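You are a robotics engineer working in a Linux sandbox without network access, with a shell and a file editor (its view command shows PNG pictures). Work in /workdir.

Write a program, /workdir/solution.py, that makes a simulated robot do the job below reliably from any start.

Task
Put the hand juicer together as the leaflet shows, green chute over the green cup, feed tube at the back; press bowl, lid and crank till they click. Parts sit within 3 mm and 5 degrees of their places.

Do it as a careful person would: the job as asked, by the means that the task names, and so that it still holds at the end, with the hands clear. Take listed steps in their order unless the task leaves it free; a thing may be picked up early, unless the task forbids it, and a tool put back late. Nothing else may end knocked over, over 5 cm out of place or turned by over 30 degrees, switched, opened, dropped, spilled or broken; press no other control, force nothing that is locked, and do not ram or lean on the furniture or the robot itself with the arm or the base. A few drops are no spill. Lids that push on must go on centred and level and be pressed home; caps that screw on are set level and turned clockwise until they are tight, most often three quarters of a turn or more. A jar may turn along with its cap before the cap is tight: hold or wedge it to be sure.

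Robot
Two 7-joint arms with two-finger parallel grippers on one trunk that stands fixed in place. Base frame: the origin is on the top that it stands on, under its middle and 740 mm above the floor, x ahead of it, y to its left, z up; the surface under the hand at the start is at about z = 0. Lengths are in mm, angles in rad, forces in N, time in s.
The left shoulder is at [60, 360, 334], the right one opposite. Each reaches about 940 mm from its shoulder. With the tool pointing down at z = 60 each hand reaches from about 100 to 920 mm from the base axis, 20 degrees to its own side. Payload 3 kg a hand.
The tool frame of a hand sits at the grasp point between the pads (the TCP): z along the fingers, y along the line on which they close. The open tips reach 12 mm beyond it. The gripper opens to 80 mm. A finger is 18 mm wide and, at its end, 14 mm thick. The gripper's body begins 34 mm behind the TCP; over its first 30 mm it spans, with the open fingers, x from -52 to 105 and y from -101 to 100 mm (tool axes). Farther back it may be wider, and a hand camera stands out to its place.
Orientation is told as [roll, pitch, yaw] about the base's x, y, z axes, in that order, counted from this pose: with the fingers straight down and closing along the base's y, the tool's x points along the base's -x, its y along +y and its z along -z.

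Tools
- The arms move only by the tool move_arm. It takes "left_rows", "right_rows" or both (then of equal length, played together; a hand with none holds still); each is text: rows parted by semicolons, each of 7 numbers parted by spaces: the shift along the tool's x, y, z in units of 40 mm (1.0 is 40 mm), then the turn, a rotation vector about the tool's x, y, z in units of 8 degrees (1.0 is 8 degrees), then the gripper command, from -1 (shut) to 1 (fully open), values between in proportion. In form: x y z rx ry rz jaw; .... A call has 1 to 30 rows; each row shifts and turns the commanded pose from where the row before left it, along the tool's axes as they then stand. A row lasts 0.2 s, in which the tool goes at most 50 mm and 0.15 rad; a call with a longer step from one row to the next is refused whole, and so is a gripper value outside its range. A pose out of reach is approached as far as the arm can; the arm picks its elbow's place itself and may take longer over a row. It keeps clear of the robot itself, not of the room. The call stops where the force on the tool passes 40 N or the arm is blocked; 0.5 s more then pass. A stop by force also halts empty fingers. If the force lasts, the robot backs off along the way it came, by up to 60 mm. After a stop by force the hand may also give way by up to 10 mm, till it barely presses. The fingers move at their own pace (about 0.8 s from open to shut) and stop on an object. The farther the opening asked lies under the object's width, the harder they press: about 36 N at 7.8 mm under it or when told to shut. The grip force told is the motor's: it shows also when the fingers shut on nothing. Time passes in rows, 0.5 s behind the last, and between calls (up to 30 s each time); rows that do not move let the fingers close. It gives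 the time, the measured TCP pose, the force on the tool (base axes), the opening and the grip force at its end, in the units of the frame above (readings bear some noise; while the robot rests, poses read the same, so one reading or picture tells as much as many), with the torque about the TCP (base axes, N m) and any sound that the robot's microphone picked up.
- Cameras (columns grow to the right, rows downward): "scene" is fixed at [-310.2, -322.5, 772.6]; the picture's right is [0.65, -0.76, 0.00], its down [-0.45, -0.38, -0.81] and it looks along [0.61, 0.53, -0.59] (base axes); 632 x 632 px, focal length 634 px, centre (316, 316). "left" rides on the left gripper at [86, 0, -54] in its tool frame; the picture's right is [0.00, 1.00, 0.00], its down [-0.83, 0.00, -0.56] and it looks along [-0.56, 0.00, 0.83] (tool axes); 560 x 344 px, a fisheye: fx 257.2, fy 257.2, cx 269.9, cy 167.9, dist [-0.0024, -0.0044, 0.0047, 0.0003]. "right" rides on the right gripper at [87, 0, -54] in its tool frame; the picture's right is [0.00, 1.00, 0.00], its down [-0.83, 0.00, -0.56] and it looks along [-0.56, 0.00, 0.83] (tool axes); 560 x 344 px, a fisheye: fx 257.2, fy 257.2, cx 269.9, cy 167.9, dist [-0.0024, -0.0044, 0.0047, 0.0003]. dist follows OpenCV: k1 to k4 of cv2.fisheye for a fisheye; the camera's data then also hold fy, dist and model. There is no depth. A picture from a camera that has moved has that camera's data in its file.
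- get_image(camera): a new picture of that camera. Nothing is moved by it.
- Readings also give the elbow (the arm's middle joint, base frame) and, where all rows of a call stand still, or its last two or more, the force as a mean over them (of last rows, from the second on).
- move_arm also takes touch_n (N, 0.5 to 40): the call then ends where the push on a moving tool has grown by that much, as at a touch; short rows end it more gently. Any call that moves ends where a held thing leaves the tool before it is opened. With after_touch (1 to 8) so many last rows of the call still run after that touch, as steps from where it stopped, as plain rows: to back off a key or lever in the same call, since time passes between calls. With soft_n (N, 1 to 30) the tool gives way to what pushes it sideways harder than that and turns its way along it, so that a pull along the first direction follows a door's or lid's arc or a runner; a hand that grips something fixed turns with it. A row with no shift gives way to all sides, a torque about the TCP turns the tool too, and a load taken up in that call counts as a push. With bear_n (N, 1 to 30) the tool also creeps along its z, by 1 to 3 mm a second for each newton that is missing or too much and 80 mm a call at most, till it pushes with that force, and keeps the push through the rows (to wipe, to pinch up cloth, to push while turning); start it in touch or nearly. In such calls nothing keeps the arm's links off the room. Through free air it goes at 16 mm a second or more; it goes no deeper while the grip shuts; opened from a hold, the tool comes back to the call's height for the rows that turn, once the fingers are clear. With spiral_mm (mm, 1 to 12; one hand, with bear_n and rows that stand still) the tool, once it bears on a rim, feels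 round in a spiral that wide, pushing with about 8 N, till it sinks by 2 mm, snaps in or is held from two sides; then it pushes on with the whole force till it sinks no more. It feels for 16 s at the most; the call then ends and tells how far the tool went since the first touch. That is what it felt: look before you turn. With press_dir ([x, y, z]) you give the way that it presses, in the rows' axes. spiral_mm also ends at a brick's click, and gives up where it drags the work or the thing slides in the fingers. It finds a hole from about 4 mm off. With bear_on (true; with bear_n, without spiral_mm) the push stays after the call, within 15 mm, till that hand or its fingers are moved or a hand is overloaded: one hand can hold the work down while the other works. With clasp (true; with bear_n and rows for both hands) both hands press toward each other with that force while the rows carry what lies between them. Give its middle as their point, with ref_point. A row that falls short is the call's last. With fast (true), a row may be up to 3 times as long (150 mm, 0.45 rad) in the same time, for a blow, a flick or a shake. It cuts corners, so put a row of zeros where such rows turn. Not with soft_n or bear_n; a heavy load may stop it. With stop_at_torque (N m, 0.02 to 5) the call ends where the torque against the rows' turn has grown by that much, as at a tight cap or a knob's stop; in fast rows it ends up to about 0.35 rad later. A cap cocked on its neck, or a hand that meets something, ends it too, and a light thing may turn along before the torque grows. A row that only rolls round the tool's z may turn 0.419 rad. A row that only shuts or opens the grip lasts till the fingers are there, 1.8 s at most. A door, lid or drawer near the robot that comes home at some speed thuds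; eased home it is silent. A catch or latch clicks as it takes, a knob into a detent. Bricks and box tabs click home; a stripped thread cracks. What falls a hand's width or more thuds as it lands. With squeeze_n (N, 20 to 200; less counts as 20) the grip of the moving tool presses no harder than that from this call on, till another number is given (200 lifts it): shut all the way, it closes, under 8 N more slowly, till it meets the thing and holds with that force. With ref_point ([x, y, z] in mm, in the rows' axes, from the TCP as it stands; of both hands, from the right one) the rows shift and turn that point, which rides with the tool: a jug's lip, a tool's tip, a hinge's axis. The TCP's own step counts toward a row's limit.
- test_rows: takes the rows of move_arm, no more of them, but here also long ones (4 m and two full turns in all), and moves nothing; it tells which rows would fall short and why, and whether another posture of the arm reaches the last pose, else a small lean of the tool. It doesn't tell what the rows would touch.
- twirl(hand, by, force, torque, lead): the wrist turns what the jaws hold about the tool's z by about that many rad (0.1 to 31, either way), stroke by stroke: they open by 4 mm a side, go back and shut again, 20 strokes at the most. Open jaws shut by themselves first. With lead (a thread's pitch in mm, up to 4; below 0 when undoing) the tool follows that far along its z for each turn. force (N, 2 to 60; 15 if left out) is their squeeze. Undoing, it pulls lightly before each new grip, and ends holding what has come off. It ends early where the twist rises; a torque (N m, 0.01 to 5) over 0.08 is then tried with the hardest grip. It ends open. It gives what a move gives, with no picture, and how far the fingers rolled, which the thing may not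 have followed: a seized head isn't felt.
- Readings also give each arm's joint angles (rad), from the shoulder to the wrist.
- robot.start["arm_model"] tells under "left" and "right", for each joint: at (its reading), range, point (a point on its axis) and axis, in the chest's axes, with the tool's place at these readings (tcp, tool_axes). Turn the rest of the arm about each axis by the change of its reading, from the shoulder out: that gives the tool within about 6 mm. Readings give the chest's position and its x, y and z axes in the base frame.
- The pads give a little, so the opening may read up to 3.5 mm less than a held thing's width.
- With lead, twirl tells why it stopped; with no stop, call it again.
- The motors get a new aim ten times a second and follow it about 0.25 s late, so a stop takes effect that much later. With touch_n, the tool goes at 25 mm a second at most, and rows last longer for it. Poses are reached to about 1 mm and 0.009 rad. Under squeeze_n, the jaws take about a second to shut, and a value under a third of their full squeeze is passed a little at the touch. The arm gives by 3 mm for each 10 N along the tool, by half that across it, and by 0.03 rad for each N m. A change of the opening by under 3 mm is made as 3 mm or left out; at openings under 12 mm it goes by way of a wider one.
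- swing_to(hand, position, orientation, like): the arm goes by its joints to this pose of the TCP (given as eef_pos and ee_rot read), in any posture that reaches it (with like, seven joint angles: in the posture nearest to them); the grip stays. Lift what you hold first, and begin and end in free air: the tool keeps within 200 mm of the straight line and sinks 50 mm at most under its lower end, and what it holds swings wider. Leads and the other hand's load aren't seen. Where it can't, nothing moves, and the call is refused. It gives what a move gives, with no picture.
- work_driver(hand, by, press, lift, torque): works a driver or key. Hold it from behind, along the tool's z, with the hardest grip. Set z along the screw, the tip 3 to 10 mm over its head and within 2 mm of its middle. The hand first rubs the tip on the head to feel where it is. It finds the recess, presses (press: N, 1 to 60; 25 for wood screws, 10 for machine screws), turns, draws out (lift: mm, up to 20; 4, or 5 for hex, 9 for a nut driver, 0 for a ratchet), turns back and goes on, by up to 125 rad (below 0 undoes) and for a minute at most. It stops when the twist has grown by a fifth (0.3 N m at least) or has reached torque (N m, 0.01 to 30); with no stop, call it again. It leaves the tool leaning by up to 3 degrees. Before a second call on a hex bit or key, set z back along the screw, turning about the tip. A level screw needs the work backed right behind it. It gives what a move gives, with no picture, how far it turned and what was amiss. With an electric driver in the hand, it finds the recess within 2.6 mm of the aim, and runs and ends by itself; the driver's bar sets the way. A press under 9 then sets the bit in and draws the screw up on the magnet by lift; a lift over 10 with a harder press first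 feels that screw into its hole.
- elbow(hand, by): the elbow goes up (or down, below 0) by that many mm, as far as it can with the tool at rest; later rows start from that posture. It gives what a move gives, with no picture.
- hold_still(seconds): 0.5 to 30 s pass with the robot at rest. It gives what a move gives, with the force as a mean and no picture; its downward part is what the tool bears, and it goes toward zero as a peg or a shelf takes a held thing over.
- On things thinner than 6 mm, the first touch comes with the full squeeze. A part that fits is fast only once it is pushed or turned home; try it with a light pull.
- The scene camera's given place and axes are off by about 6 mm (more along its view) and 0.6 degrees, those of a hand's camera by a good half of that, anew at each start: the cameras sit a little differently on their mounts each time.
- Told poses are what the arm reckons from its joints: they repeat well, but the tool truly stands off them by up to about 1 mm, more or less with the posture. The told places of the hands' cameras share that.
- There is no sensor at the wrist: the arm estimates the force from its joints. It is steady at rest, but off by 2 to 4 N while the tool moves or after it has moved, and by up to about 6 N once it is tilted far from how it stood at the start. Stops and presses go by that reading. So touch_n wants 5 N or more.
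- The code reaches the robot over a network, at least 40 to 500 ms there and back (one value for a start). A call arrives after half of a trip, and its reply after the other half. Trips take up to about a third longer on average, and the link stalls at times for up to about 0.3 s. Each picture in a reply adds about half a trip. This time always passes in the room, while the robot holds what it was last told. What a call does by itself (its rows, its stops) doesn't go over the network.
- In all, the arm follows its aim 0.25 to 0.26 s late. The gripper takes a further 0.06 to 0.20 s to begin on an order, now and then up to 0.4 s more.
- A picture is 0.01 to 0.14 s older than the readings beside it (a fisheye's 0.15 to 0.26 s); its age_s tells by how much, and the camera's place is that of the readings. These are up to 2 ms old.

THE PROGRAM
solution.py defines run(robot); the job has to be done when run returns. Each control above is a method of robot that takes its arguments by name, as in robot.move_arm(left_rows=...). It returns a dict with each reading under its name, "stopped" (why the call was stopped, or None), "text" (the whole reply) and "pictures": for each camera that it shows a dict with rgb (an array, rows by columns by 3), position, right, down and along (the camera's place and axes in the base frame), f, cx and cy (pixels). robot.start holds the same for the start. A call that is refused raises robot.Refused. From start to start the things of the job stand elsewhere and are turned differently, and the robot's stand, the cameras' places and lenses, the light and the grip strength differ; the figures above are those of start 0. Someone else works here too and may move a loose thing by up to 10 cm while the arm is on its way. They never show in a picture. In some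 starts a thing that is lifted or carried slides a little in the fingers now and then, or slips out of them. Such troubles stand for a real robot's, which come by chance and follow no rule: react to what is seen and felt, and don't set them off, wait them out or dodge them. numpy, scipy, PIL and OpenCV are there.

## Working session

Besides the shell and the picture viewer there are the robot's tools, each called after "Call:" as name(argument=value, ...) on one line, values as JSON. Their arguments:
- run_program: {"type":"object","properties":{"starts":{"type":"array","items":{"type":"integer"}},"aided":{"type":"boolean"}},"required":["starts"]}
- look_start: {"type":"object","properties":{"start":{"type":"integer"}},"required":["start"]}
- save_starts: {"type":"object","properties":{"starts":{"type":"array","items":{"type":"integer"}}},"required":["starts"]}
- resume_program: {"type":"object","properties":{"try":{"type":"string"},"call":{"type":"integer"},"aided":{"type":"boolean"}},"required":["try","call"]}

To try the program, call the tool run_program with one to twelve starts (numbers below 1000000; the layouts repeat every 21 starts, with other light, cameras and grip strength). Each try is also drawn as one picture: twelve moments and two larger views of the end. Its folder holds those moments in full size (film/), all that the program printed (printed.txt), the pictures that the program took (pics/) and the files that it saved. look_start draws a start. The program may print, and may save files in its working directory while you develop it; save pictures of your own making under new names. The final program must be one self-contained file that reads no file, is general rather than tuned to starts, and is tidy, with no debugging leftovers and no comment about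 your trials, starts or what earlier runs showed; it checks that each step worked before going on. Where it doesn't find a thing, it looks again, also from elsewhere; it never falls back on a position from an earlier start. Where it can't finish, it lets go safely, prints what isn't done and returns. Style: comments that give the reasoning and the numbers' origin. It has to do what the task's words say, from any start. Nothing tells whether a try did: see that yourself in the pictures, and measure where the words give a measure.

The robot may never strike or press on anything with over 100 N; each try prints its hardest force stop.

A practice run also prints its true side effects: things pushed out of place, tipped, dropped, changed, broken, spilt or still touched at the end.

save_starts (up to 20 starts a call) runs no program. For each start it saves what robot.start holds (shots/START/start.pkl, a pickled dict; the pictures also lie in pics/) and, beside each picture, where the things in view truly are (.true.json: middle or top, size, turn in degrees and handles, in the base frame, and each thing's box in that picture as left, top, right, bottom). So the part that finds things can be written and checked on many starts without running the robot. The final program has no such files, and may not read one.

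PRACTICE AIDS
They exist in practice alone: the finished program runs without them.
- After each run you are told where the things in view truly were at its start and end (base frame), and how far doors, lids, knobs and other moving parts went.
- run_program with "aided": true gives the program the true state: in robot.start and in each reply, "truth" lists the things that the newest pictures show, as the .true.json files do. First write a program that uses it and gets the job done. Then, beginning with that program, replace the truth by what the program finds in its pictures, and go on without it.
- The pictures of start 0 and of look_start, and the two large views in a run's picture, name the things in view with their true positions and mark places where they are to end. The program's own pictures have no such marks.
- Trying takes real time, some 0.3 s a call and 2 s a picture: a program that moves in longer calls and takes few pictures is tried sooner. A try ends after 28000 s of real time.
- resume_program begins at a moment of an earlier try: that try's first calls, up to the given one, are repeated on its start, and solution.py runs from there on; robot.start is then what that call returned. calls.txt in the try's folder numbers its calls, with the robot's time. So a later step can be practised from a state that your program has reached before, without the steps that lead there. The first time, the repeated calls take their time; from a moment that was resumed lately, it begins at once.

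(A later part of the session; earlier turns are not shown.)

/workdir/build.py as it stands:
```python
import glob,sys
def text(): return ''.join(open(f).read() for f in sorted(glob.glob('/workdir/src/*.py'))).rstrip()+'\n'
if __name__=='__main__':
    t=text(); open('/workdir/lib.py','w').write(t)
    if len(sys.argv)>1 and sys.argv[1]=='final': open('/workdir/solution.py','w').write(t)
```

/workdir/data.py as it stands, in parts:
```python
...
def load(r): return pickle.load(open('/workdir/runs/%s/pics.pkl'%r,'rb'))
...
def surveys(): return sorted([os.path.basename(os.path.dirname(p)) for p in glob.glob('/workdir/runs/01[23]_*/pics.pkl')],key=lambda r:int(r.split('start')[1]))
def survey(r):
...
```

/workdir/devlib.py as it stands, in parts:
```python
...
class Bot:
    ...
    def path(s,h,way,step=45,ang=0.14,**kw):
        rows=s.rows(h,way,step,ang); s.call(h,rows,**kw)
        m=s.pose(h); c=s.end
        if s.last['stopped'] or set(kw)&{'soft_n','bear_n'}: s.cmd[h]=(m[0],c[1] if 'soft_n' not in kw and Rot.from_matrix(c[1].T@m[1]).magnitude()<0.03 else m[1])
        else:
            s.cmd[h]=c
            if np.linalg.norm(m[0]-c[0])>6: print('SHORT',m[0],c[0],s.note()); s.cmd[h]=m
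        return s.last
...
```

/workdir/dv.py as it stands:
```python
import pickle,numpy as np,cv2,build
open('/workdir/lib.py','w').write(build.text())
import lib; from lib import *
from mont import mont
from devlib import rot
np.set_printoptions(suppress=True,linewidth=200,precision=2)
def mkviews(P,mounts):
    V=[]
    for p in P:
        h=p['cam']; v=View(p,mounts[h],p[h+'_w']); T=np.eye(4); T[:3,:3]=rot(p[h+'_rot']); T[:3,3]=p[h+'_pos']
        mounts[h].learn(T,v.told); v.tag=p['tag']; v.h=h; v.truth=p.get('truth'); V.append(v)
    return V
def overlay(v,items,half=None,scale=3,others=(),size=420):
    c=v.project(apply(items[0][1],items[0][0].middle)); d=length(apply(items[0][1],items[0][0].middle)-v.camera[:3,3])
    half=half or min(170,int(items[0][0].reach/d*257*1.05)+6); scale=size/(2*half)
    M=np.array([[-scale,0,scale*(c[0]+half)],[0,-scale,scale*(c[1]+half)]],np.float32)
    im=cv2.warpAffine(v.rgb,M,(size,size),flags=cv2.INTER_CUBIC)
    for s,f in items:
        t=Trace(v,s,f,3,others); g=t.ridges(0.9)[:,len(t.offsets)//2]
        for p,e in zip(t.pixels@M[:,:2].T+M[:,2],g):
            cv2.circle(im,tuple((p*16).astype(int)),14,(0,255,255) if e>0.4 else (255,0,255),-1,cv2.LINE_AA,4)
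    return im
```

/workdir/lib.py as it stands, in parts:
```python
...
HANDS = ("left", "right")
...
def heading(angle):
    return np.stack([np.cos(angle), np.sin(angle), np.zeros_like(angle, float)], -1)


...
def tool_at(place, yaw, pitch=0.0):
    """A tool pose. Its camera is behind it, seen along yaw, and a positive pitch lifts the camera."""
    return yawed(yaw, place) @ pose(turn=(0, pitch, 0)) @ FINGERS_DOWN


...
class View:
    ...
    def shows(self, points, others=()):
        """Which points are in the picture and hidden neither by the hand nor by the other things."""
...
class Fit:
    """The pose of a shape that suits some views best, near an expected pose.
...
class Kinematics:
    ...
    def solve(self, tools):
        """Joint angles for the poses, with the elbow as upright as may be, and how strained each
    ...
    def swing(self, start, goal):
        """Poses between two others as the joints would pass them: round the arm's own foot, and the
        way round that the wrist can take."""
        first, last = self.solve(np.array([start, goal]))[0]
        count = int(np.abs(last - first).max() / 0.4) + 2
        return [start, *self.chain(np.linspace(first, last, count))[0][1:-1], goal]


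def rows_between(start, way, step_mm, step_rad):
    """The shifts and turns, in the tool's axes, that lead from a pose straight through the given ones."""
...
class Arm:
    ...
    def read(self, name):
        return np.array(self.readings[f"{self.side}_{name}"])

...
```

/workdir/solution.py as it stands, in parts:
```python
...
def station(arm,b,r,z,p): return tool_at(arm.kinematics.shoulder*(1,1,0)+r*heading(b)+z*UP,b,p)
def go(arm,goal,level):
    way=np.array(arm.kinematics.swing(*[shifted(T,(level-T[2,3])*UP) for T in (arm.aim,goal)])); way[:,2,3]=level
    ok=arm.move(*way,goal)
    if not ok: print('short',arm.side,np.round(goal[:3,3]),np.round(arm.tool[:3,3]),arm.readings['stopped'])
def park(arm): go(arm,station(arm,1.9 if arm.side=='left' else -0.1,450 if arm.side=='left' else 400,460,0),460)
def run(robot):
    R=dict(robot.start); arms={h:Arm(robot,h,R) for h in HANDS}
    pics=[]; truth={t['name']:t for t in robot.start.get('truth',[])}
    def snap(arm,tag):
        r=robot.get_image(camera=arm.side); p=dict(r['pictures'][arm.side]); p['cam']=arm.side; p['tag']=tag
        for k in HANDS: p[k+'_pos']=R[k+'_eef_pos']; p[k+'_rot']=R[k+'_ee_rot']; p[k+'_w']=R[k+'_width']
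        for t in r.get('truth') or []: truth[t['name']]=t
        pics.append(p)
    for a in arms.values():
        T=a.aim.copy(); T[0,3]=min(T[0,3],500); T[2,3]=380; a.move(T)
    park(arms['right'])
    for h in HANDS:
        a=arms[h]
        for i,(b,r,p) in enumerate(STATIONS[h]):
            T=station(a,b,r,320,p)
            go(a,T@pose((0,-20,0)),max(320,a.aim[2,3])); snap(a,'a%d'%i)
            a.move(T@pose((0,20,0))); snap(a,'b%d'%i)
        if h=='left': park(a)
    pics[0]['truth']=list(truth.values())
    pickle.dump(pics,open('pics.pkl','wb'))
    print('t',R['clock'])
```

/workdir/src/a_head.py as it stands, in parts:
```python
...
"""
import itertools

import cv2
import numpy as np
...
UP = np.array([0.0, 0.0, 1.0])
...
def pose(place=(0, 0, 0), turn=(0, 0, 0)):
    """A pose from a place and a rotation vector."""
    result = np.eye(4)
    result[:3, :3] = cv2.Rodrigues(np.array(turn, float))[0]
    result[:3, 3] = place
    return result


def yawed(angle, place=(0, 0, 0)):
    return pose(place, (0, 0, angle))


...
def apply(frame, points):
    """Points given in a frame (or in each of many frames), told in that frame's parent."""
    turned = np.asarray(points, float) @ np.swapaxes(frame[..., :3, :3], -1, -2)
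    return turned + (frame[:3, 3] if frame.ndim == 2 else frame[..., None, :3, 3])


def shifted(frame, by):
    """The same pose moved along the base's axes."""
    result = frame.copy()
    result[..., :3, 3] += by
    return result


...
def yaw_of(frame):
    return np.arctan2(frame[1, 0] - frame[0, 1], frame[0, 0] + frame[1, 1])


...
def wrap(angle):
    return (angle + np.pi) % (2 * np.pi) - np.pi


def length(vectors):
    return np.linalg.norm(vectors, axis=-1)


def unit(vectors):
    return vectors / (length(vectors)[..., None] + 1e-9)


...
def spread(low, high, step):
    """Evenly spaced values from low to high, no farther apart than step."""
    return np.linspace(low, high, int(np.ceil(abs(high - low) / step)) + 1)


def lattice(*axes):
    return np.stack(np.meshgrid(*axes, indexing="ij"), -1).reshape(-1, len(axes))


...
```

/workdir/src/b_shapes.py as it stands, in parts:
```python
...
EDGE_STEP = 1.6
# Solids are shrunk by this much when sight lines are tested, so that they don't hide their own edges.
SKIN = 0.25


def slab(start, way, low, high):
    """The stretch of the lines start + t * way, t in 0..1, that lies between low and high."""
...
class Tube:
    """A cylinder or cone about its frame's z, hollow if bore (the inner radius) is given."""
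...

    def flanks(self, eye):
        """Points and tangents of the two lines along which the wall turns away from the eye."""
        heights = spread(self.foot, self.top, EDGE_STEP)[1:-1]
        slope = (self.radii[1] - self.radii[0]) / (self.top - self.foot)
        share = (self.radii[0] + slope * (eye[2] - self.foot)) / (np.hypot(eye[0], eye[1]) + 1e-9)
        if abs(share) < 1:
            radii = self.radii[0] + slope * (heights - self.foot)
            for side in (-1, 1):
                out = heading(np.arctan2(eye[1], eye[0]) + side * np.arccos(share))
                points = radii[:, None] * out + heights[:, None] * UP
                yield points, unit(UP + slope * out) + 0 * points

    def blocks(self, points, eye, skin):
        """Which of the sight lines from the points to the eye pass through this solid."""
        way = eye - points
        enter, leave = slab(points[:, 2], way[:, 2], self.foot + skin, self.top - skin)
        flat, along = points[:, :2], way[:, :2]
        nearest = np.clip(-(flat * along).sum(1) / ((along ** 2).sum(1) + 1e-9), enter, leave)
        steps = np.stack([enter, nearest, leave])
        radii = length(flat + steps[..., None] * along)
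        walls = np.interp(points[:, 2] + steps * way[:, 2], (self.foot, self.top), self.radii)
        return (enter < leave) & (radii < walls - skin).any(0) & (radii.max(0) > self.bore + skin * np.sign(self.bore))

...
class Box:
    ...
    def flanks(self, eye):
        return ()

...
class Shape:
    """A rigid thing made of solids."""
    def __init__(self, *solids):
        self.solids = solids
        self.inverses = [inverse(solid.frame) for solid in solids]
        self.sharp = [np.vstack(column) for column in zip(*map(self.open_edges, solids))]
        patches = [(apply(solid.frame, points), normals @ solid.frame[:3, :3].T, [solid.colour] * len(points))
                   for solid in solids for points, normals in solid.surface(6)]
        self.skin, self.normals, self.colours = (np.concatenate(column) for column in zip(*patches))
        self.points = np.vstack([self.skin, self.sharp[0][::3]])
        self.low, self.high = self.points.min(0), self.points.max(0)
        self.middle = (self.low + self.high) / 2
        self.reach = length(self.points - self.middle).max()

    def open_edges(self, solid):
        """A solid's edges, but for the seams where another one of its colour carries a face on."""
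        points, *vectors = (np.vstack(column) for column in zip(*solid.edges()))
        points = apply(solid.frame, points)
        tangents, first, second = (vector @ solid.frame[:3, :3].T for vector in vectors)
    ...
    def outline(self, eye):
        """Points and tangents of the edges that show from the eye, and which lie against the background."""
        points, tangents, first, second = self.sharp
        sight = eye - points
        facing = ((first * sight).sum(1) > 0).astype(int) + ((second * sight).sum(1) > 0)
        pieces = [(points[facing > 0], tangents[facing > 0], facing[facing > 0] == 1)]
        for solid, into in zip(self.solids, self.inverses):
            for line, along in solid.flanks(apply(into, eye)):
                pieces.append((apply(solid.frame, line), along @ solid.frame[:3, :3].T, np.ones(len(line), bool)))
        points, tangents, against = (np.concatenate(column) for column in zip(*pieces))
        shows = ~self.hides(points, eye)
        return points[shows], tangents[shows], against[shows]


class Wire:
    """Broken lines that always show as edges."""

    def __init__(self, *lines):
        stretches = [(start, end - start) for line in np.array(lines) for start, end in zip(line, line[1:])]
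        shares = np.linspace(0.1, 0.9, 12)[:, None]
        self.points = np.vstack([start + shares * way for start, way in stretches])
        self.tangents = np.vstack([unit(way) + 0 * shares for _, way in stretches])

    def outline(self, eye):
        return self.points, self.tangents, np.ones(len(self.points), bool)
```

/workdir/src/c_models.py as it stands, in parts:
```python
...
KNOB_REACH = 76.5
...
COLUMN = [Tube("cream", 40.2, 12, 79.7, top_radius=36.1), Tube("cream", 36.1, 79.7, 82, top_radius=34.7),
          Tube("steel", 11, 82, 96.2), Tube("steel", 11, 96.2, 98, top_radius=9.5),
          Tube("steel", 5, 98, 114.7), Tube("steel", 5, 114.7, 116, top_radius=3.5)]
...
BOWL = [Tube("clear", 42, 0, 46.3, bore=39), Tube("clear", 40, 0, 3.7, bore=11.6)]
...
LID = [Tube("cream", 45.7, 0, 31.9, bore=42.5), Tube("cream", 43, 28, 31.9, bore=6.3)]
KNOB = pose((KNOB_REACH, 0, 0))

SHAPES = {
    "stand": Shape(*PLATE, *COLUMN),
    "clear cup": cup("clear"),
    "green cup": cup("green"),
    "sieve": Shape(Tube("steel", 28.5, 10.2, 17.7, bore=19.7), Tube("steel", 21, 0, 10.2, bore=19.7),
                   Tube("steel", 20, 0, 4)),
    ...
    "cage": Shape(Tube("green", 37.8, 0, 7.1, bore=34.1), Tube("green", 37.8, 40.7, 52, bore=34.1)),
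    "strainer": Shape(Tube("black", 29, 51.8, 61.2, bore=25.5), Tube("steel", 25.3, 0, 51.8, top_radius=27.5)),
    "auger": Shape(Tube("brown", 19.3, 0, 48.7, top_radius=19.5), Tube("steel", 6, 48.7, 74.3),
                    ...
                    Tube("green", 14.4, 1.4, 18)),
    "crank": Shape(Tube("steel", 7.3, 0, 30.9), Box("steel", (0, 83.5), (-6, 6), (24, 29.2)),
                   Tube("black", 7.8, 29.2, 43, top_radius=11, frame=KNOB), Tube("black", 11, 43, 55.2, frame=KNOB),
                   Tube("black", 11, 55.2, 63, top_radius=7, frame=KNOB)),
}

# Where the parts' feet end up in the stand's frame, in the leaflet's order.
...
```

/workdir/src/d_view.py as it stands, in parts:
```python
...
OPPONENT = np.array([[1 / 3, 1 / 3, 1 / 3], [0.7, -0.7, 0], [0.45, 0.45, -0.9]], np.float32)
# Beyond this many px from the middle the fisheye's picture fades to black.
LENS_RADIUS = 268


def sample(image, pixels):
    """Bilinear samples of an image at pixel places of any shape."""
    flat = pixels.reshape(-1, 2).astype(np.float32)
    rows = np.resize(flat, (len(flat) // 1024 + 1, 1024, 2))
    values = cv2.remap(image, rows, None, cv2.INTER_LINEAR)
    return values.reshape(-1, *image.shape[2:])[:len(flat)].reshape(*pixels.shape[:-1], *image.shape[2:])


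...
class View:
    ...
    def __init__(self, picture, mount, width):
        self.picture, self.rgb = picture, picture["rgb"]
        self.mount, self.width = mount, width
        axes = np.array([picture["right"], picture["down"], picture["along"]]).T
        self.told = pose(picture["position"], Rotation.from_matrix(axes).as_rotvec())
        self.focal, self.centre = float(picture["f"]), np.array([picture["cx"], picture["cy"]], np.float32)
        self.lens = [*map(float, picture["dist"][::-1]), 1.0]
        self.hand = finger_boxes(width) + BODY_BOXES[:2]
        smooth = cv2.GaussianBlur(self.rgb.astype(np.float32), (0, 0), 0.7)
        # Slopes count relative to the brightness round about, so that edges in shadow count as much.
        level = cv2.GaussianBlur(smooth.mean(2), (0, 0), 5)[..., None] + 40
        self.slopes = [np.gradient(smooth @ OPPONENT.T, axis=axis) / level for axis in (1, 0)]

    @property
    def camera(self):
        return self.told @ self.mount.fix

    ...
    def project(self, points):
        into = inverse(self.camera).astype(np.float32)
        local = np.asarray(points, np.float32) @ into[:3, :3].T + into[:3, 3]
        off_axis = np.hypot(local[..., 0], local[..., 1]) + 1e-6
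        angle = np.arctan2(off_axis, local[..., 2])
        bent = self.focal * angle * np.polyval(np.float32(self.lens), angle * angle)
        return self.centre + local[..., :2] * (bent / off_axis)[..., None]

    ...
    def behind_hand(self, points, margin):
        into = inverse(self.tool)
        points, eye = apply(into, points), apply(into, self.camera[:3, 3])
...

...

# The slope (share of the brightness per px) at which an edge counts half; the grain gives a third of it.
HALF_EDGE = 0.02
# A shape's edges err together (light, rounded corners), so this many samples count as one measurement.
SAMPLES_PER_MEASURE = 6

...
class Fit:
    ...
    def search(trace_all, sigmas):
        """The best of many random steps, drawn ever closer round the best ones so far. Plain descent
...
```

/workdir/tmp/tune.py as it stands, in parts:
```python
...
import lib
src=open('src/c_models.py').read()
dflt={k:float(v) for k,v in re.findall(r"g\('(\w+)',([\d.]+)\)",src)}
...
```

```bash
cd /workdir && python3 - <<'E'
s=open('src/b_shapes.py').read()
s=s.replace('''    def blocks(self, points, eye, skin):
        """Which of the sight lines from the points to the eye pass through this solid."""
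''','''    def spine(self):
        """Points along the axis, each twice: with the radius there, and with its negative."""
        heights = spread(self.foot, self.top, EDGE_STEP)[1:-1]
        radii = np.interp(heights, (self.foot, self.top), self.radii)
        return [(*apply(self.frame, height * UP), *self.frame[:3, 2], side * radius)
                for side in (-1, 1) for height, radius in zip(heights, radii)]

    def blocks(self, points, eye, skin):
        """Which of the sight lines from the points to the eye pass through this solid."""
''')
s=s.replace('''    def flanks(self, eye):
        return ()
''','''    def flanks(self, eye):
        return ()

    def spine(self):
        return ()
''')
s=s.replace('''        self.reach = length(self.points - self.middle).max()
''','''        self.reach = length(self.points - self.middle).max()
        spine = np.array([row for solid in solids for row in solid.spine()], np.float32).reshape(-1, 7)
        stride = (len(self.sharp[0]) + len(spine)) // SKETCH_POINTS + 1
        self.sparse = [np.float32(column[::stride]) for column in self.sharp]
        self.spine = spine[stride // 2::stride]
''')
s=s.replace('''        return points[shows], tangents[shows], against[shows]

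''','''        return points[shows], tangents[shows], against[shows]

    def sketch(self, eyes):
        """A thinned outline from each of many eyes, blind to what hides what: points, tangents, weights."""
        points, tangents, first, second = self.sparse
        facing = sum((eyes @ normals.T > (normals * points).sum(1)).astype(int) for normals in (first, second))
        centres, axes, radii = self.spine[:, :3], self.spine[:, 3:6], self.spine[:, 6:]
        sideways = np.cross(axes, unit(eyes[:, None] - centres))
        return (np.hstack([np.broadcast_to(points, (len(eyes), *points.shape)), centres + radii * unit(sideways)]),
                np.vstack([tangents, axes]), np.hstack([np.float32([0, 1, 0.6])[facing], length(sideways)]))

''')
s=s.replace('''SKIN = 0.25
''','''SKIN = 0.25
# So many edge points are enough to pick a shape out of a picture.
SKETCH_POINTS = 90
''')
open('src/b_shapes.py','w').write(s)
s=open('src/a_head.py').read()
s=s.replace("np.linalg.norm(vectors, axis=-1)","np.sqrt(np.einsum(\"...i,...i\", vectors, vectors))")
s=s.replace("import itertools\n","import itertools\nfrom functools import cached_property\n")
open('src/a_head.py','w').write(s)
s=open('src/c_models.py').read()
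s=s.replace('Tube("steel", 25.3, 0, 51.8, top_radius=27.5)','Tube("mesh", 25.3, 0, 51.8, top_radius=27.5)')
s=s.replace('''KNOB = pose((KNOB_REACH, 0, 0))
''','''KNOB = [Tube("black", radius, foot, top, top_radius=top_radius, frame=pose((KNOB_REACH, 0, 0)))
        for radius, foot, top, top_radius in ((7.8, 29.2, 43, 11), (11, 43, 55.2, 11), (11, 55.2, 63, 7))]
''')
s=s.replace('''Box("steel", (0, 83.5), (-6, 6), (24, 29.2)),
                   Tube("black", 7.8, 29.2, 43, top_radius=11, frame=KNOB), Tube("black", 11, 43, 55.2, frame=KNOB),
                   Tube("black", 11, 55.2, 63, top_radius=7, frame=KNOB)),
}
''','''Box("steel", (0, 83.5), (-6, 6), (24, 29.2)), *KNOB),
}
# The things that aren't round, each with a round piece by which it is first spotted.
CORES = {"stand": Shape(*COLUMN), "bowl": Shape(*BOWL), "lid": Shape(*LID), "crank": Shape(*KNOB)}

# Middle and spread of each colour, as logarithms of brightness, red / green and blue / green.
TONES = {
    "black": ((3.6, 0.1, -0.15), (0.7, 0.2, 0.3)), "brown": ((3.85, 0.34, -0.43), (0.6, 0.16, 0.3)),
    "clear": ((4.95, 0.07, -0.2), (0.4, 0.13, 0.18)), "cream": ((5.25, 0.04, -0.12), (0.35, 0.1, 0.14)),
    "green": ((4.4, -0.38, -0.72), (0.8, 0.25, 0.35)), "orange": ((4.85, 0.52, -0.72), (0.5, 0.2, 0.25)),
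    "steel": ((4.9, 0.05, -0.12), (0.8, 0.15, 0.2)), "mesh": ((3.8, 0.18, -0.3), (0.9, 0.18, 0.25)),
    "white": ((5.3, -0.03, -0.02), (0.35, 0.1, 0.12)),
}
''')
open('src/c_models.py','w').write(s)
s=open('src/d_view.py').read()
s=s.replace('''        smooth = cv2.GaussianBlur(self.rgb.astype(np.float32), (0, 0), 0.7)
        # Slopes count relative to the brightness round about, so that edges in shadow count as much.
        level = cv2.GaussianBlur(smooth.mean(2), (0, 0), 5)[..., None] + 40
        self.slopes = [np.gradient(smooth @ OPPONENT.T, axis=axis) / level for axis in (1, 0)]
''','''        self.smooth = cv2.GaussianBlur(self.rgb.astype(np.float32), (0, 0), 0.7)

    @cached_property
    def slopes(self):
        """Slopes count relative to the brightness round about, so that edges in shadow count as much."""
        level = cv2.GaussianBlur(self.smooth.mean(2), (0, 0), 5)[..., None] + 40
        return [np.gradient(self.smooth @ OPPONENT.T, axis=axis) / level for axis in (1, 0)]

    @cached_property
    def grain(self):
        """The edges' directions as doubled angles, so that those of a texture cancel out. They are
        blurred over about 2 mm on the table, half the step of a search."""
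        by_x, by_y = self.slopes
        doubled = np.dstack([(by_y ** 2 - by_x ** 2).sum(2), -2 * (by_x * by_y).sum(2)])
        doubled /= (by_x ** 2 + by_y ** 2).sum(2, keepdims=True) + HALF_EDGE ** 2
        return cv2.GaussianBlur(doubled, (0, 0), 1.6 * self.focal / max(self.told[2, 3], 200))

    @cached_property
    def tones(self):
        # 8 is added since the grain would rule the colour of what is nearly black.
        red, green, blue = np.moveaxis(self.smooth + 8, 2, 0)
        return np.log(np.dstack([(red + green + blue) / 3, red / green, blue / green]))
''')
s=s.replace('''LENS_RADIUS = 268
''','''LENS_RADIUS = 268
# The slope (share of the brightness per px) at which an edge counts half; the grain gives a third of it.
HALF_EDGE = 0.02
''')
s=s.replace('''
# The slope (share of the brightness per px) at which an edge counts half; the grain gives a third of it.
HALF_EDGE = 0.02
# A shape's edges''','''
# A shape's edges''')
open('src/d_view.py','w').write(s)
E
cat > src/d_w_find.py <<'E'
# ---------------------------------------------------------------------------------------------
# Finding things

def average(views, shape, frames, judge):
    """For many poses of a shape: the mean of judge's verdicts over the views that show it, the near
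    ones counting most. Where no view shows it well, the mean fades to nothing."""
    middles = apply(frames, [shape.middle])[:, 0]
    totals, weights = np.zeros(len(frames)), np.full(len(frames), 0.15)
    for view in views:
        eye = view.camera[:3, 3]
        nearness = np.minimum(400 / length(middles - eye), 1) ** 3
        shown = np.flatnonzero((nearness > 0.25) & view.frames(view.project(middles), 10))
        shown = shown[~view.behind_hand(middles[shown], 2)]
        for batch in np.array_split(shown, len(shown) // 2000 + 1):
            if len(batch):
                turns, places = np.float32(frames[batch, :3, :3]), np.float32(frames[batch, None, :3, 3])
                eyes = np.float32((eye - places) @ turns)[:, 0]
                totals[batch] += nearness[batch] * judge(view, shape, turns.transpose(0, 2, 1), places, eyes)
        weights[shown] += nearness[shown]
    return totals / weights


def by_colour(view, shape, turns, places, eyes, count=24):
    """The share of the shape's near side that has its colour in the picture."""
    some = np.random.default_rng(0).permutation(len(shape.skin))[:count]
    points, normals = np.float32(shape.skin[some]), np.float32(shape.normals[some])
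    middle, width = np.float32([TONES[colour] for colour in shape.colours[some]]).transpose(1, 0, 2)
    tones = sample(view.tones, view.project(points @ turns + places))
    facing = np.maximum(unit(eyes) @ normals.T, 0) + 0.01
    return (facing * np.exp(-0.25 * length((tones - middle) / width) ** 2)).sum(1) / facing.sum(1)


def by_edges(view, shape, turns, places, eyes):
    """How well the picture's edges run along the shape's outline."""
    points, tangents, weights = shape.sketch(eyes)
    points = points @ turns + places
    pixels = view.project(points)
    x, y = np.moveaxis(view.project(points + tangents @ turns) - pixels, 2, 0)
    grain = sample(view.grain, pixels)
    along = (grain[..., 0] * (x * x - y * y) + grain[..., 1] * 2 * x * y) / (x * x + y * y + 1e-6)
    return (weights * along).sum(1) / weights.sum(1)


def likeness(views, shape, frames):
    return average(views, shape, frames, by_edges) * average(views, shape, frames, by_colour)


def distinct(frames, scores, point, count, apart):
    """The best poses among many, such that a given point of theirs lies well apart."""
    places = apply(frames, [point])[:, 0]
    order, chosen = np.argsort(-scores), []
    while len(order) and len(chosen) < count:
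        chosen.append(order[0])
        order = order[length(places[order] - places[order[0]]) > apart]
    return frames[chosen]


def about(point, turns):
    """Many turns (rotation vectors) about a point."""
    frames = np.tile(np.eye(4), (len(turns), 1, 1))
    frames[:, :3, :3] = Rotation.from_rotvec(turns).as_matrix()
    frames[:, :3, 3] = point - frames[:, :3, :3] @ point
    return frames


def rests(name):
    """The ways in which a thing may rest at the origin, but for turns about its own (or its core's) axis."""
    if name == "crank":
        # Upright on its peg, or lying with its knob on the table or on the draining board.
        knob = pose(-CORES[name].middle)
        lying = [yawed(yaw, height * UP) @ pose(turn=(np.pi / 2, 0, 0)) @ knob
                 for yaw in spread(0, 2 * np.pi, 0.53)[1:] for height in (11, 23)]
        return np.array([shifted(knob, 58 * UP), *lying])
    # The ring and the washer lie on pads of the draining board, which are 18 mm high.
    return np.array([pose(height * UP) for height in ((18, 0) if name in ("ring", "washer") else (0,))])


def candidates(views, name, places):
    """The likeliest poses of a thing that rests at one of the places."""
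    shape, core, ways = SHAPES[name], CORES.get(name, SHAPES[name]), rests(name)
    # The colour is cheap to judge and little changed by a turn, so it thins out the places first.
    by_height = {round(apply(way, core.middle)[2]): way for way in ways}.values()
    colours = np.max([average(views, core, shifted(np.tile(way, (len(places), 1, 1)), places), by_colour)
                      for way in by_height], 0)
    places = places[np.argsort(-colours)[:min((colours > 0.3).sum(), 40000 // len(ways))]]
    frames = shifted(np.tile(ways, (len(places), 1, 1, 1)), places[:, None]).reshape(-1, 4, 4)
    seeds = distinct(frames, likeness(views, core, frames), core.middle, 6, 15) if len(frames) else []
    if core is shape:
        return seeds
    spins = about(core.middle, spread(0, 2 * np.pi, 0.07)[1:, None] * UP)
    doubts = [2, 2, 3, 0.12, 0.12, 0.12] if name == "crank" else [1.5, 1.5, 0, 0, 0, 0.04]
    random, found = np.random.default_rng(0), []
    for seed in seeds:
        frames = shifted((ways[:, None] @ spins).reshape(-1, 4, 4), apply(seed, core.middle) * (1, 1, 0))
        for scale in (1, 1, 0.6, 0.3, 0):
            frames = frames[apply(frames, shape.points[::8])[..., 2].min(1) > -6]
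            scores = likeness(views, shape, frames)
            frames = frames[np.argsort(-scores)[:40]]
            if scale:
                steps = random.normal(size=(600, 6)) * doubts * scale
                more = shifted(random.choice(frames, 600) @ about(core.middle, steps[:, 3:]), steps[:, :3])
                frames = np.vstack([frames, more])
        found.append(frames[0])
    return found


E
cat > tmp/f1.py <<'E'
import sys; sys.path.insert(0,'/workdir')
from data import *
import time
places=lattice(np.arange(-20,660,4.),np.arange(-330,770,4.),[0])
names=sys.argv[2].split(',') if len(sys.argv)>2 else list(SHAPES)
for r in [x for x in surveys() if x.split('start')[1] in sys.argv[1].split(',')]:
    V,T=survey(r); V1=V[::2]
    for n in names:
        t=time.time(); C=np.array(candidates(V1,n,places)); t=time.time()-t
        s=SHAPES[n]; e=average(V1,s,C,by_edges); c=average(V1,s,C,by_colour)
        d=length(apply(C,[s.middle])[:,0,:2]-apply(T[n],s.middle)[:2]) if n!='crank' else length(apply(C,[s.middle])[:,0]-T['crank_raw']['centre'])
        o=np.argsort(-e*c)
        print(r[9:],'%-10s %.1fs'%(n,t),' '.join('[%4.0f %.2f %.2f]'%(d[i],e[i],c[i]) for i in o[:4]), 'yaw %.0f'%np.degrees(wrap(yaw_of(C[o[0]])-yaw_of(T[n]))) if n in CORES else '')
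E
python3 tmp/f1.py 0,6
```

```text
0 stand      3.8s [   2 0.55 0.82] [   8 0.37 0.79] [   8 0.36 0.82] [ 239 0.17 0.80] yaw -179
0 clear cup  2.2s [   1 0.46 0.88] [ 100 0.40 0.74] [ 212 0.41 0.56] [ 260 0.30 0.75] 
0 green cup  0.6s [   2 0.76 0.47] [ 546 0.33 0.62] [ 768 0.35 0.56] [ 538 0.33 0.53] 
0 sieve      2.4s [   1 0.60 0.82] [ 234 0.59 0.78] [ 458 0.54 0.83] [ 506 0.54 0.79] 
0 ring       1.0s [   2 0.82 0.58] [   4 0.53 0.44] [  13 0.23 0.34] [  14 0.19 0.31] 
0 bowl       3.5s [   4 0.45 0.82] [ 339 0.30 0.46] [ 425 0.23 0.59] [ 437 0.23 0.58] yaw 1
0 cage       0.6s [   3 0.48 0.64] [ 295 0.36 0.31] [  14 0.28 0.39] [ 545 0.27 0.40] 
0 strainer   2.4s [   1 0.62 0.67] [ 292 0.40 0.58] [  18 0.28 0.60] [ 120 0.34 0.46] 
0 auger      1.4s [   1 0.44 0.68] [  15 0.16 0.66] [ 449 0.19 0.41] [ 396 0.08 0.75] 
0 washer     2.3s [ 319 0.56 0.79] [   3 0.59 0.73] [ 383 0.56 0.69] [ 332 0.46 0.60] 
0 lid        3.3s [   4 0.42 0.61] [ 351 0.26 0.80] [ 180 0.23 0.81] [ 344 0.25 0.75] yaw -5
0 pusher     0.6s [   1 0.62 0.81] [ 541 0.31 0.70] [ 715 0.39 0.48] [ 230 0.32 0.44] 
0 crank      4.0s [   3 0.46 0.74] [ 542 0.45 0.69] [ 561 0.36 0.70] [ 370 0.30 0.74] yaw 3
6 stand      3.1s [   0 0.48 0.73] [ 100 0.26 0.49] [  89 0.22 0.55] [  72 0.18 0.64] yaw 1
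6 clear cup  2.2s [   1 0.48 0.90] [ 283 0.41 0.67] [ 438 0.32 0.77] [ 173 0.35 0.67] 
6 green cup  0.6s [   3 0.78 0.53] [ 538 0.43 0.61] [ 140 0.26 0.54] [ 270 0.35 0.35] 
6 sieve      2.2s [   4 0.63 0.79] [ 412 0.57 0.80] [ 360 0.58 0.77] [ 388 0.55 0.81] 
6 ring       1.0s [   3 0.81 0.62] [   3 0.57 0.50] [  17 0.17 0.39] [  13 0.23 0.30] 
6 bowl       2.9s [   1 0.40 0.74] [ 310 0.29 0.58] [ 325 0.26 0.63] [ 318 0.23 0.57] yaw 1
6 cage       0.5s [   1 0.53 0.61] [  16 0.37 0.46] [ 544 0.31 0.38] [  16 0.29 0.34] 
6 strainer   2.4s [   1 0.71 0.71] [ 731 0.45 0.50] [ 352 0.40 0.53] [ 104 0.46 0.42] 
6 auger      1.3s [   3 0.45 0.53] [  15 0.24 0.60] [ 419 0.31 0.34] [ 437 0.24 0.41] 
6 washer     2.4s [ 382 0.61 0.85] [ 318 0.60 0.84] [   2 0.61 0.79] [ 331 0.54 0.67] 
6 lid        2.9s [   1 0.50 0.73] [ 297 0.27 0.78] [ 297 0.24 0.84] [ 305 0.24 0.83] yaw 3
6 pusher     0.6s [   2 0.65 0.79] [ 568 0.29 0.60] [ 136 0.41 0.39] [  15 0.20 0.68] 
6 crank      4.5s [   1 0.48 0.74] [ 345 0.33 0.71] [ 382 0.30 0.72] [ 346 0.30 0.68] yaw 1
```

```bash
cd /workdir && python3 - <<'E'
s=open('src/b_shapes.py').read()
s=s.replace('''        self.spine = spine[stride // 2::stride]
''','''        self.spine = spine[stride // 2::stride]
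        # Each colour gets as many samples, however small its patch: the green chute tells the bowl best.
        random, palette = np.random.default_rng(0), np.unique(self.colours)
        self.swatches = np.concatenate([random.choice(np.flatnonzero(self.colours == colour), 24) for colour in palette])
''')
open('src/b_shapes.py','w').write(s)
s=open('src/d_w_find.py').read()
s=s.replace('''def by_colour(view, shape, turns, places, eyes, count=24):
    """The share of the shape's near side that has its colour in the picture."""
    some = np.random.default_rng(0).permutation(len(shape.skin))[:count]
    points, normals = np.float32(shape.skin[some]), np.float32(shape.normals[some])
    middle, width = np.float32([TONES[colour] for colour in shape.colours[some]]).transpose(1, 0, 2)
''','''def by_colour(view, shape, turns, places, eyes):
    """The share of the shape's near side that has its colour in the picture."""
    points, normals = np.float32(shape.skin[shape.swatches]), np.float32(shape.normals[shape.swatches])
    middle, width = np.float32([TONES[colour] for colour in shape.colours[shape.swatches]]).transpose(1, 0, 2)
''')
s+='''def showing(views, shape, frame, count):
    """The nearest views among those that show a thing."""
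    middle = apply(frame, [shape.middle])
    views = [view for view in views if view.shows(middle)[0]]
    return sorted(views, key=lambda view: length(view.camera[:3, 3] - middle[0]))[:count]


def sighting(views, name, frame, doubt=2.0, others=()):
    """A resting thing fitted near a pose (doubt: how near, in mm), with merit telling how surely it is that."""
    shape = SHAPES[name]
    # Only the crank rests askew. A round thing's turn can't be told.
    tilt = 0.06 if name == "crank" else 0.004
    turn = 0.05 if name in CORES else 1e-4
    rise = 2.5 if name in ("ring", "washer", "crank") else 0.7
    axes = pose(apply(frame, shape.middle))
    fit = Fit(views, shape, frame, [doubt, doubt, rise, tilt, tilt, turn], axes, others)
    fit.merit = fit.score * average(views, shape, fit.frame[None], by_colour)[0]
    return fit


'''
open('src/d_w_find.py','w').write(s)
E
cat > tmp/f2.py <<'E'
import sys; sys.path.insert(0,'/workdir')
from data import *
import time
places=lattice(np.arange(-20,660,4.),np.arange(-330,770,4.),[0])
names=sys.argv[2].split(',') if len(sys.argv)>2 else list(SHAPES)
res={}
for r in [x for x in surveys() if x.split('start')[1] in sys.argv[1].split(',')]:
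    V,T=survey(r); V1=V[::2]; t=time.time(); line=[]
    for n in names:
        s=SHAPES[n]; C=candidates(V1,n,places)
        F=[sighting(showing(V,s,c,6),n,c) for c in C if showing(V,s,c,6)]
        tr=apply(T[n],s.middle) if n!='crank' else T['crank_raw']['centre']
        d=np.array([length(apply(f.frame,s.middle)-tr) for f in F]); m=np.array([f.merit for f in F]); 
        k=np.argmax(np.where(d<8,m,-1)); b=np.argmax(np.where(d>=8,m,-1))
        line.append('%s %.0f %.2f/%.2f%s%s'%(n[:7],d[k],m[k],m[b] if d[b]>=8 else 0,' y%.0f'%np.degrees(wrap(yaw_of(F[k].frame)-yaw_of(T[n]))) if n in CORES and n!='crank' else '',' !!(%d,%d)'%tuple(F[b].frame[:2,3]) if m[b]>0.85*m[k] and d[b]>=8 or d[k]>=8 else ''))
    print(r[9:],'%.0fs'%(time.time()-t),' | '.join(line),flush=True)
E
python3 build.py; (OMP_NUM_THREADS=1 OPENBLAS_NUM_THREADS=1 python3 tmp/f2.py 0,1,2,3,4,6 > tmp/a.txt & sleep 1; OMP_NUM_THREADS=1 OPENBLAS_NUM_THREADS=1 python3 tmp/f2.py 9,10,12,13,14,17 > tmp/b.txt; wait); cat tmp/a.txt tmp/b.txt
```

```text
0 39s stand 4 0.42/0.10 y0 | clear c 2 0.39/0.30 | green c 3 0.33/0.18 | sieve 5 0.38/0.46 !!(346,86) | ring 4 0.38/0.20 | bowl 4 0.44/0.14 y-1 | cage 4 0.31/0.10 | straine 4 0.37/0.17 | auger 2 0.32/0.12 | washer 4 0.48/0.30 | lid 4 0.50/0.19 y0 | pusher 3 0.58/0.16 | crank 6 0.34/0.22
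1 39s stand 1 0.48/0.12 y-0 | clear c 1 0.40/0.28 | green c 2 0.25/0.14 | sieve 1 0.49/0.42 !!(362,123) | ring 1 0.46/0.07 | bowl 2 0.34/0.12 y1 | cage 2 0.33/0.13 | straine 0 0.35/0.14 | auger 1 0.39/0.14 | washer 2 0.64/0.41 | lid 0 0.41/0.15 y-1 | pusher 1 0.54/0.21 | crank 2 0.50/0.29
2 39s stand 3 0.42/0.12 y-0 | clear c 1 0.39/0.21 | green c 4 0.26/0.21 | sieve 3 0.53/0.40 | ring 3 0.39/0.07 | bowl 2 0.34/0.12 y1 | cage 1 0.36/0.13 | straine 2 0.31/0.15 | auger 2 0.29/0.19 | washer 3 0.53/0.32 | lid 2 0.42/0.21 y1 | pusher 4 0.48/0.20 | crank 669 0.25/0.44 !!(205,41)
3 39s stand 2 0.51/0.10 y-0 | clear c 1 0.43/0.23 | green c 2 0.28/0.20 | sieve 3 0.58/0.45 | ring 2 0.55/0.10 | bowl 1 0.39/0.16 y1 | cage 3 0.37/0.11 | straine 2 0.41/0.14 | auger 2 0.38/0.13 | washer 3 0.70/0.31 | lid 2 0.44/0.18 y0 | pusher 2 0.52/0.15 | crank 5 0.50/0.21
4 40s stand 1 0.49/0.12 y0 | clear c 1 0.42/0.28 | green c 1 0.25/0.15 | sieve 1 0.60/0.42 | ring 1 0.50/0.07 | bowl 1 0.39/0.13 y-1 | cage 1 0.32/0.11 | straine 2 0.32/0.14 | auger 3 0.33/0.16 | washer 1 0.70/0.29 | lid 1 0.48/0.18 y0 | pusher 1 0.53/0.21 | crank 2 0.45/0.28
6 39s stand 1 0.46/0.10 y-0 | clear c 1 0.39/0.23 | green c 2 0.24/0.18 | sieve 2 0.49/0.50 !!(203,428) | ring 2 0.50/0.19 | bowl 2 0.36/0.15 y1 | cage 2 0.35/0.17 | straine 1 0.42/0.16 | auger 2 0.37/0.11 | washer 2 0.66/0.37 | lid 2 0.48/0.18 y0 | pusher 2 0.52/0.14 | crank 3 0.43/0.20
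9 38s stand 2 0.53/0.10 y0 | clear c 2 0.44/0.20 | green c 1 0.33/0.20 | sieve 2 0.38/0.43 !!(320,-26) | ring 2 0.56/0.10 | bowl 2 0.39/0.16 y0 | cage 3 0.40/0.16 | straine 2 0.47/0.15 | auger 2 0.43/0.12 | washer 3 0.64/0.30 | lid 2 0.43/0.18 y-4 | pusher 2 0.53/0.15 | crank 2 0.40/0.29
10 39s stand 3 0.48/0.09 y0 | clear c 1 0.40/0.23 | green c 1 0.24/0.20 | sieve 1 0.57/0.43 | ring 3 0.58/0.19 | bowl 2 0.36/0.12 y1 | cage 3 0.27/0.10 | straine 2 0.36/0.17 | auger 2 0.38/0.15 | washer 1 0.67/0.41 | lid 2 0.46/0.18 y-1 | pusher 2 0.47/0.14 | crank 1 0.50/0.22
12 39s stand 1 0.51/0.10 y0 | clear c 1 0.41/0.19 | green c 2 0.28/0.14 | sieve 2 0.50/0.42 | ring 1 0.51/0.08 | bowl 2 0.37/0.14 y-0 | cage 2 0.47/0.14 | straine 1 0.38/0.14 | auger 1 0.35/0.10 | washer 1 0.59/0.31 | lid 2 0.41/0.17 y0 | pusher 2 0.49/0.14 | crank 2 0.43/0.23
13 39s stand 1 0.49/0.10 y0 | clear c 2 0.46/0.30 | green c 2 0.32/0.19 | sieve 2 0.48/0.41 | ring 1 0.55/0.09 | bowl 1 0.40/0.14 y-1 | cage 2 0.34/0.12 | straine 2 0.40/0.15 | auger 1 0.40/0.12 | washer 1 0.74/0.33 | lid 1 0.49/0.26 y1 | pusher 3 0.47/0.15 | crank 3 0.46/0.26
14 40s stand 1 0.41/0.11 y-0 | clear c 3 0.35/0.25 | green c 1 0.28/0.15 | sieve 1 0.55/0.41 | ring 2 0.39/0.12 | bowl 2 0.31/0.13 y2 | cage 1 0.35/0.09 | straine 4 0.30/0.14 | auger 1 0.32/0.12 | washer 2 0.55/0.51 !!(478,58) | lid 1 0.34/0.17 y-3 | pusher 1 0.42/0.17 | crank 4 0.41/0.28
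17 40s stand 3 0.47/0.13 y0 | clear c 2 0.35/0.28 | green c 5 0.23/0.18 | sieve 3 0.61/0.42 | ring 3 0.51/0.07 | bowl 2 0.32/0.12 y-0 | cage 3 0.30/0.07 | straine 3 0.36/0.14 | auger 2 0.36/0.15 | washer 3 0.70/0.31 | lid 3 0.45/0.15 y0 | pusher 3 0.46/0.19 | crank 6 0.39/0.27
```

```bash
cd /workdir && cp solution.py tmp/sol_survey.py && python3 - <<'E'
s=open('/workdir/solution.py').read()
s=s[:s.index("    for h in HANDS:\n        a=arms[h]")]
s+='''    import re
    log=[]
    def probe(a,centre,direction,z,yaw,p,far=330):
        Ts=[tool_at(np.array([*centre,z])+d*heading(direction),yaw,p) for d in np.arange(far,far-230,-10)]
        q,c=a.kinematics.solve(np.array(Ts))
        if not np.isfinite(c[0]): return
        way=np.array(a.kinematics.swing(*[shifted(T,(330-T[2,3])*UP) for T in (a.aim,Ts[0])])); way[:,2,3]=330
        way=[*way[1:][::-1][::max(1,len(way)//4)][::-1],*Ts]
        try: r=robot.test_rows(**a.text(rows_between(a.aim,way,np.inf,np.inf)))
        except robot.Refused as e: print('refused',e); return
        log.append((a.side,centre,direction,z,yaw,p,len(way)-len(Ts),np.array(Ts),r['text'],c))
    a=arms['right']; park(arms['left']); go(a,station(a,0.95,560,330,0),460)
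    for direction in (-0.1,-0.6,-1.1):
        for yaw in np.arange(-0.5,2.6,0.75):
            for p in (0,0.45,-0.45,-0.8,0.8): probe(a,(60,360),direction,56,yaw,p)
    for direction in (0,-0.8,-1.4):
        for yaw in np.arange(-0.5,2.6,0.75):
            for p in (0,0.45,-0.45): probe(a,(0,0),direction,40,yaw,p,290)
    park(a); a=arms['left']; go(a,station(a,-0.3,450,330,0),460)
    for direction in (-0.3,1.1):
        for yaw in (0,0.8,-0.8,-1.6,-2.4,-3.1):
            for p in (0,0.45,0.8,1.1,-0.45,-0.8): probe(a,(60,360),direction,56,direction+yaw,p,340)
    pickle.dump(log,open('log.pkl','wb')); print(len(log)); print(log[3][8][:900])
'''
open('/workdir/solution.py','w').write(s)
E
python3 build.py
```

```text
(no output)
```

Call:
run_program(starts=[2])

```text
start 2: the program ran to its end; ended at 45 s after 152 calls; force stops 0; side effects: none; picture: runs/014_start2/film.png
truly, at the start (base frame, mm): juicer stand middle [348.0, 75.0, 58.0], turned -90.0 degrees; clear juice cup middle [265.0, -106.0, 26.0], turned 74.0 degrees; green pulp cup middle [368.0, -202.0, 26.0], turned -90.0 degrees; pip sieve middle [361.0, -115.0, 9.0], turned -72.0 degrees; orange sealing ring middle [485.0, 99.0, 20.0], turned -87.0 degrees; green wiper cage middle [128.0, 213.0, 26.0], turned 10.0 degrees; steel strainer middle [145.0, 82.0, 31.0], turned 31.0 degrees; brown auger middle [285.0, -203.0, 48.0], turned -151.0 degrees; white thrust washer middle [488.0, 24.0, 20.0], turned -87.0 degrees; green pusher middle [466.0, -208.0, 16.0], turned -172.0 degrees; juicing bowl middle [512.0, 308.0, 23.0], turned -71.0 degrees; juicer lid middle [351.0, 315.0, 26.0], turned 78.0 degrees; crank middle [237.0, 82.0, 9.0], turned 89.0 degrees;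 large white ring middle [458.0, -278.0, 20.0], turned -90.0 degrees; leaflet middle [648.0, -32.0, 133.0], turned -89.0 degrees; large white ring middle [458.0, -342.0, 20.0], turned -90.0 degrees
truly, at the end (base frame, mm): juicer stand middle [348.0, 75.0, 58.0], turned -90.0 degrees; clear juice cup middle [265.0, -106.0, 26.0], turned 74.0 degrees; green pulp cup middle [368.0, -202.0, 26.0], turned -90.0 degrees; pip sieve middle [361.0, -115.0, 9.0], turned -72.0 degrees; orange sealing ring middle [485.0, 99.0, 20.0], turned -87.0 degrees; green wiper cage middle [128.0, 213.0, 26.0], turned 10.0 degrees; steel strainer middle [145.0, 82.0, 31.0], turned 31.0 degrees; brown auger middle [285.0, -203.0, 48.0], turned -151.0 degrees; white thrust washer middle [488.0, 24.0, 20.0], turned -87.0 degrees; green pusher middle [466.0, -208.0, 16.0], turned -172.0 degrees; juicing bowl middle [512.0, 308.0, 23.0], turned -71.0 degrees; juicer lid middle [351.0, 315.0, 26.0], turned 78.0 degrees; crank middle [237.0, 82.0, 9.0], turned 89.0 degrees; leaflet middle [648.0, -32.0, 133.0], turned -89.0 degrees; blue draining board middle [490.0, -16.0, 14.0], turned -87.0 degrees; black cartridge middle [441.0, 510.0, 44.0], turned -90.0 degrees
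145
right hand would fall short: row 5, 6, 7, 8, 9, 10, 11, 12, 13, 14, 15, 16, 17, 18, 19, 20, 21, 22, 23, 24, 25, 26, 27, 28 (row 5: the arm would meet the other arm; short by 12.0 mm and 0.157 rad; no clear posture reaches the last pose from here)
```

```bash
cd /workdir && cat > tmp/p1.py <<'E'
import pickle,re,numpy as np
L=pickle.load(open('/workdir/runs/014_start2/log.pkl','rb'))
from collections import defaultdict
tab=defaultdict(list); why=set()
for side,centre,direction,z,yaw,p,n0,Ts,text,c in L:
    d=np.hypot(*(Ts[:,:2,3]-centre).T)
    m=re.search(r'fall short: row ([\d, ]+)\(row \d+: ([^;]*);',text)
    if m:
        rows=[int(x) for x in m.group(1).replace(',',' ').split()]
        k=rows[0]-n0-1; why.add(m.group(2))
        s='%3s%s'%('%d'%d[k-1] if k>0 else ('>' if k==0 else 'way'),{'o':'O','m':'M'}.get(m.group(2).split()[-2][0],m.group(2).split()[-1][0]))
    else: s='all '
    f=np.isfinite(c); s+='/%d'%(d[np.argmin(f)-1] if not f.all() else 0)
    tab[(side,centre,direction,p)].append('%4.1f:%-8s'%(yaw-(direction if side=='left' else 0),s))
print(why)
for k,v in tab.items(): print(k[0],k[1],'dir %4.1f p %5.2f'%k[2:],' '.join(v))
E
python3 tmp/p1.py
```

```text
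{'joint 1, 4 at its end (1 is at the shoulder)', 'joint 4, 7 at its end (1 is at the shoulder)', 'joint 2, 4 at its end (1 is at the shoulder)', "the arm would meet the robot's body", 'joint 4 at its end (1 is at the shoulder)', 'the arm would meet the other arm'}
right (60, 360) dir -0.1 p  0.00 -0.5:220O/0    0.2:210b/0    1.0:200b/0    1.8:220O/0    2.5:180O/0  
right (60, 360) dir -0.1 p  0.45 -0.5:180O/0    2.5:  >O/0  
right (60, 360) dir -0.1 p -0.45 -0.5:  >O/0    0.2:250O/0    1.0:220b/0    1.8:190b/0    2.5:150O/0  
right (60, 360) dir -0.1 p -0.80 -0.5:wayO/0    0.2:  >O/0    1.0:230b/0    1.8:180b/0    2.5:140b/0  
right (60, 360) dir -0.1 p  0.80 -0.5:130b/0  
right (60, 360) dir -0.6 p  0.00 -0.5:220b/0    0.2:180O/0    1.0:210b/0    1.8:180O/0    2.5:180O/0  
right (60, 360) dir -0.6 p  0.45 -0.5:170b/0    0.2:150b/0    1.0:210b/0    1.8:240O/0    2.5:280O/0  
right (60, 360) dir -0.6 p -0.45 -0.5:280O/0    0.2:220O/0    1.0:210b/0    1.8:150b/0    2.5:140O/0  
right (60, 360) dir -0.6 p -0.80 -0.5:  >O/0    0.2:240b/0    1.8:150b/0    2.5:120O/0  
right (60, 360) dir -0.6 p  0.80 -0.5:120b/0    0.2:150b/0    1.0:200b/180  1.8:290O/170  2.5:  >O/0  
right (60, 360) dir -1.1 p  0.00 -0.5:190O/0    0.2:210b/0    1.0:190O/0    1.8:190O/0    2.5:180O/0  
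right (60, 360) dir -1.1 p  0.45 -0.5:160b/0    0.2:200b/0    1.0:220b/0    1.8:270O/0    2.5:240O/0  
right (60, 360) dir -1.1 p -0.45 -0.5:280b/0    0.2:220b/0    1.0:170b/0    1.8:140b/0    2.5:140b/0  
right (60, 360) dir -1.1 p -0.80 -0.5:  >b/0    0.2:320b/0    1.8:130b/280  2.5:130O/0  
right (60, 360) dir -1.1 p  0.80 -0.5:140b/0    0.2:190b/0    1.0:240b/0    1.8:  >O/0    2.5:240b/0  
right (0, 0) dir  0.0 p  0.00 -0.5:all /0    0.2:130b/0    1.0:100b/0    1.8:140b/0    2.5: 80b/0  
right (0, 0) dir  0.0 p  0.45 -0.5: 80b/0    0.2: 80b/0    1.0:110b/0    1.8:140b/0    2.5:100b/0  
right (0, 0) dir  0.0 p -0.45 -0.5:190b/100  0.2:170b/80   1.8:120b/190  2.5: 90b/0  
right (0, 0) dir -0.8 p  0.00 -0.5:  >s/200  0.2:  >b/200  1.0:  >s/200  1.8:  >b/200  2.5:  >s/200
left (60, 360) dir -0.3 p  0.00  0.0:229s/320  0.8:229s/320 -0.8:229s/320 -1.6:239s/320 -2.4:229s/320 -3.1:270s/320
left (60, 360) dir -0.3 p  0.45  0.0:170b/229  0.8:180b/239 -0.8:180s/239 -1.6:229s/270 -2.4:229s/270
left (60, 360) dir -0.3 p  0.80  0.0:all /149  0.8:149b/170 -0.8:149b/170 -1.6:199b/229 -2.4:270b/300
left (60, 360) dir -0.3 p  1.10  0.0:all /0    0.8:149b/0   -0.8:149b/0   -1.6:199b/149 -2.4:  >s/300
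left (60, 360) dir -0.3 p -0.45  0.8:229b/330 -0.8:229s/270 -1.6:229s/259 -2.4:170s/239 -3.1:180s/229
left (60, 360) dir -0.3 p -0.80 -0.8:239b/290 -1.6:199b/220 -2.4:149b/160 -3.1:all /149
left (60, 360) dir  1.1 p  0.00  0.0:240s/320  0.8:240s/320 -0.8:240s/320 -1.6:240s/320 -2.4:240s/320 -3.1:270s/320
left (60, 360) dir  1.1 p  0.45  0.0:160s/230  0.8:180s/240 -0.8:180s/240 -1.6:230s/270 -2.4:230s/270
left (60, 360) dir  1.1 p  0.80  0.0:all /150  0.8:140b/170 -0.8:140b/170 -1.6:200b/230 -2.4:270b/300
left (60, 360) dir  1.1 p  1.10  0.0:all /0    0.8:140b/0   -0.8:140b/0   -1.6:190b/150 -2.4:ways/300
left (60, 360) dir  1.1 p -0.45  0.8:230b/330 -0.8:230s/270 -1.6:230s/260 -2.4:220b/240 -3.1:180s/230
left (60, 360) dir  1.1 p -0.80 -0.8:240s/290 -1.6:190b/220 -2.4:140b/160 -3.1:all /150
```

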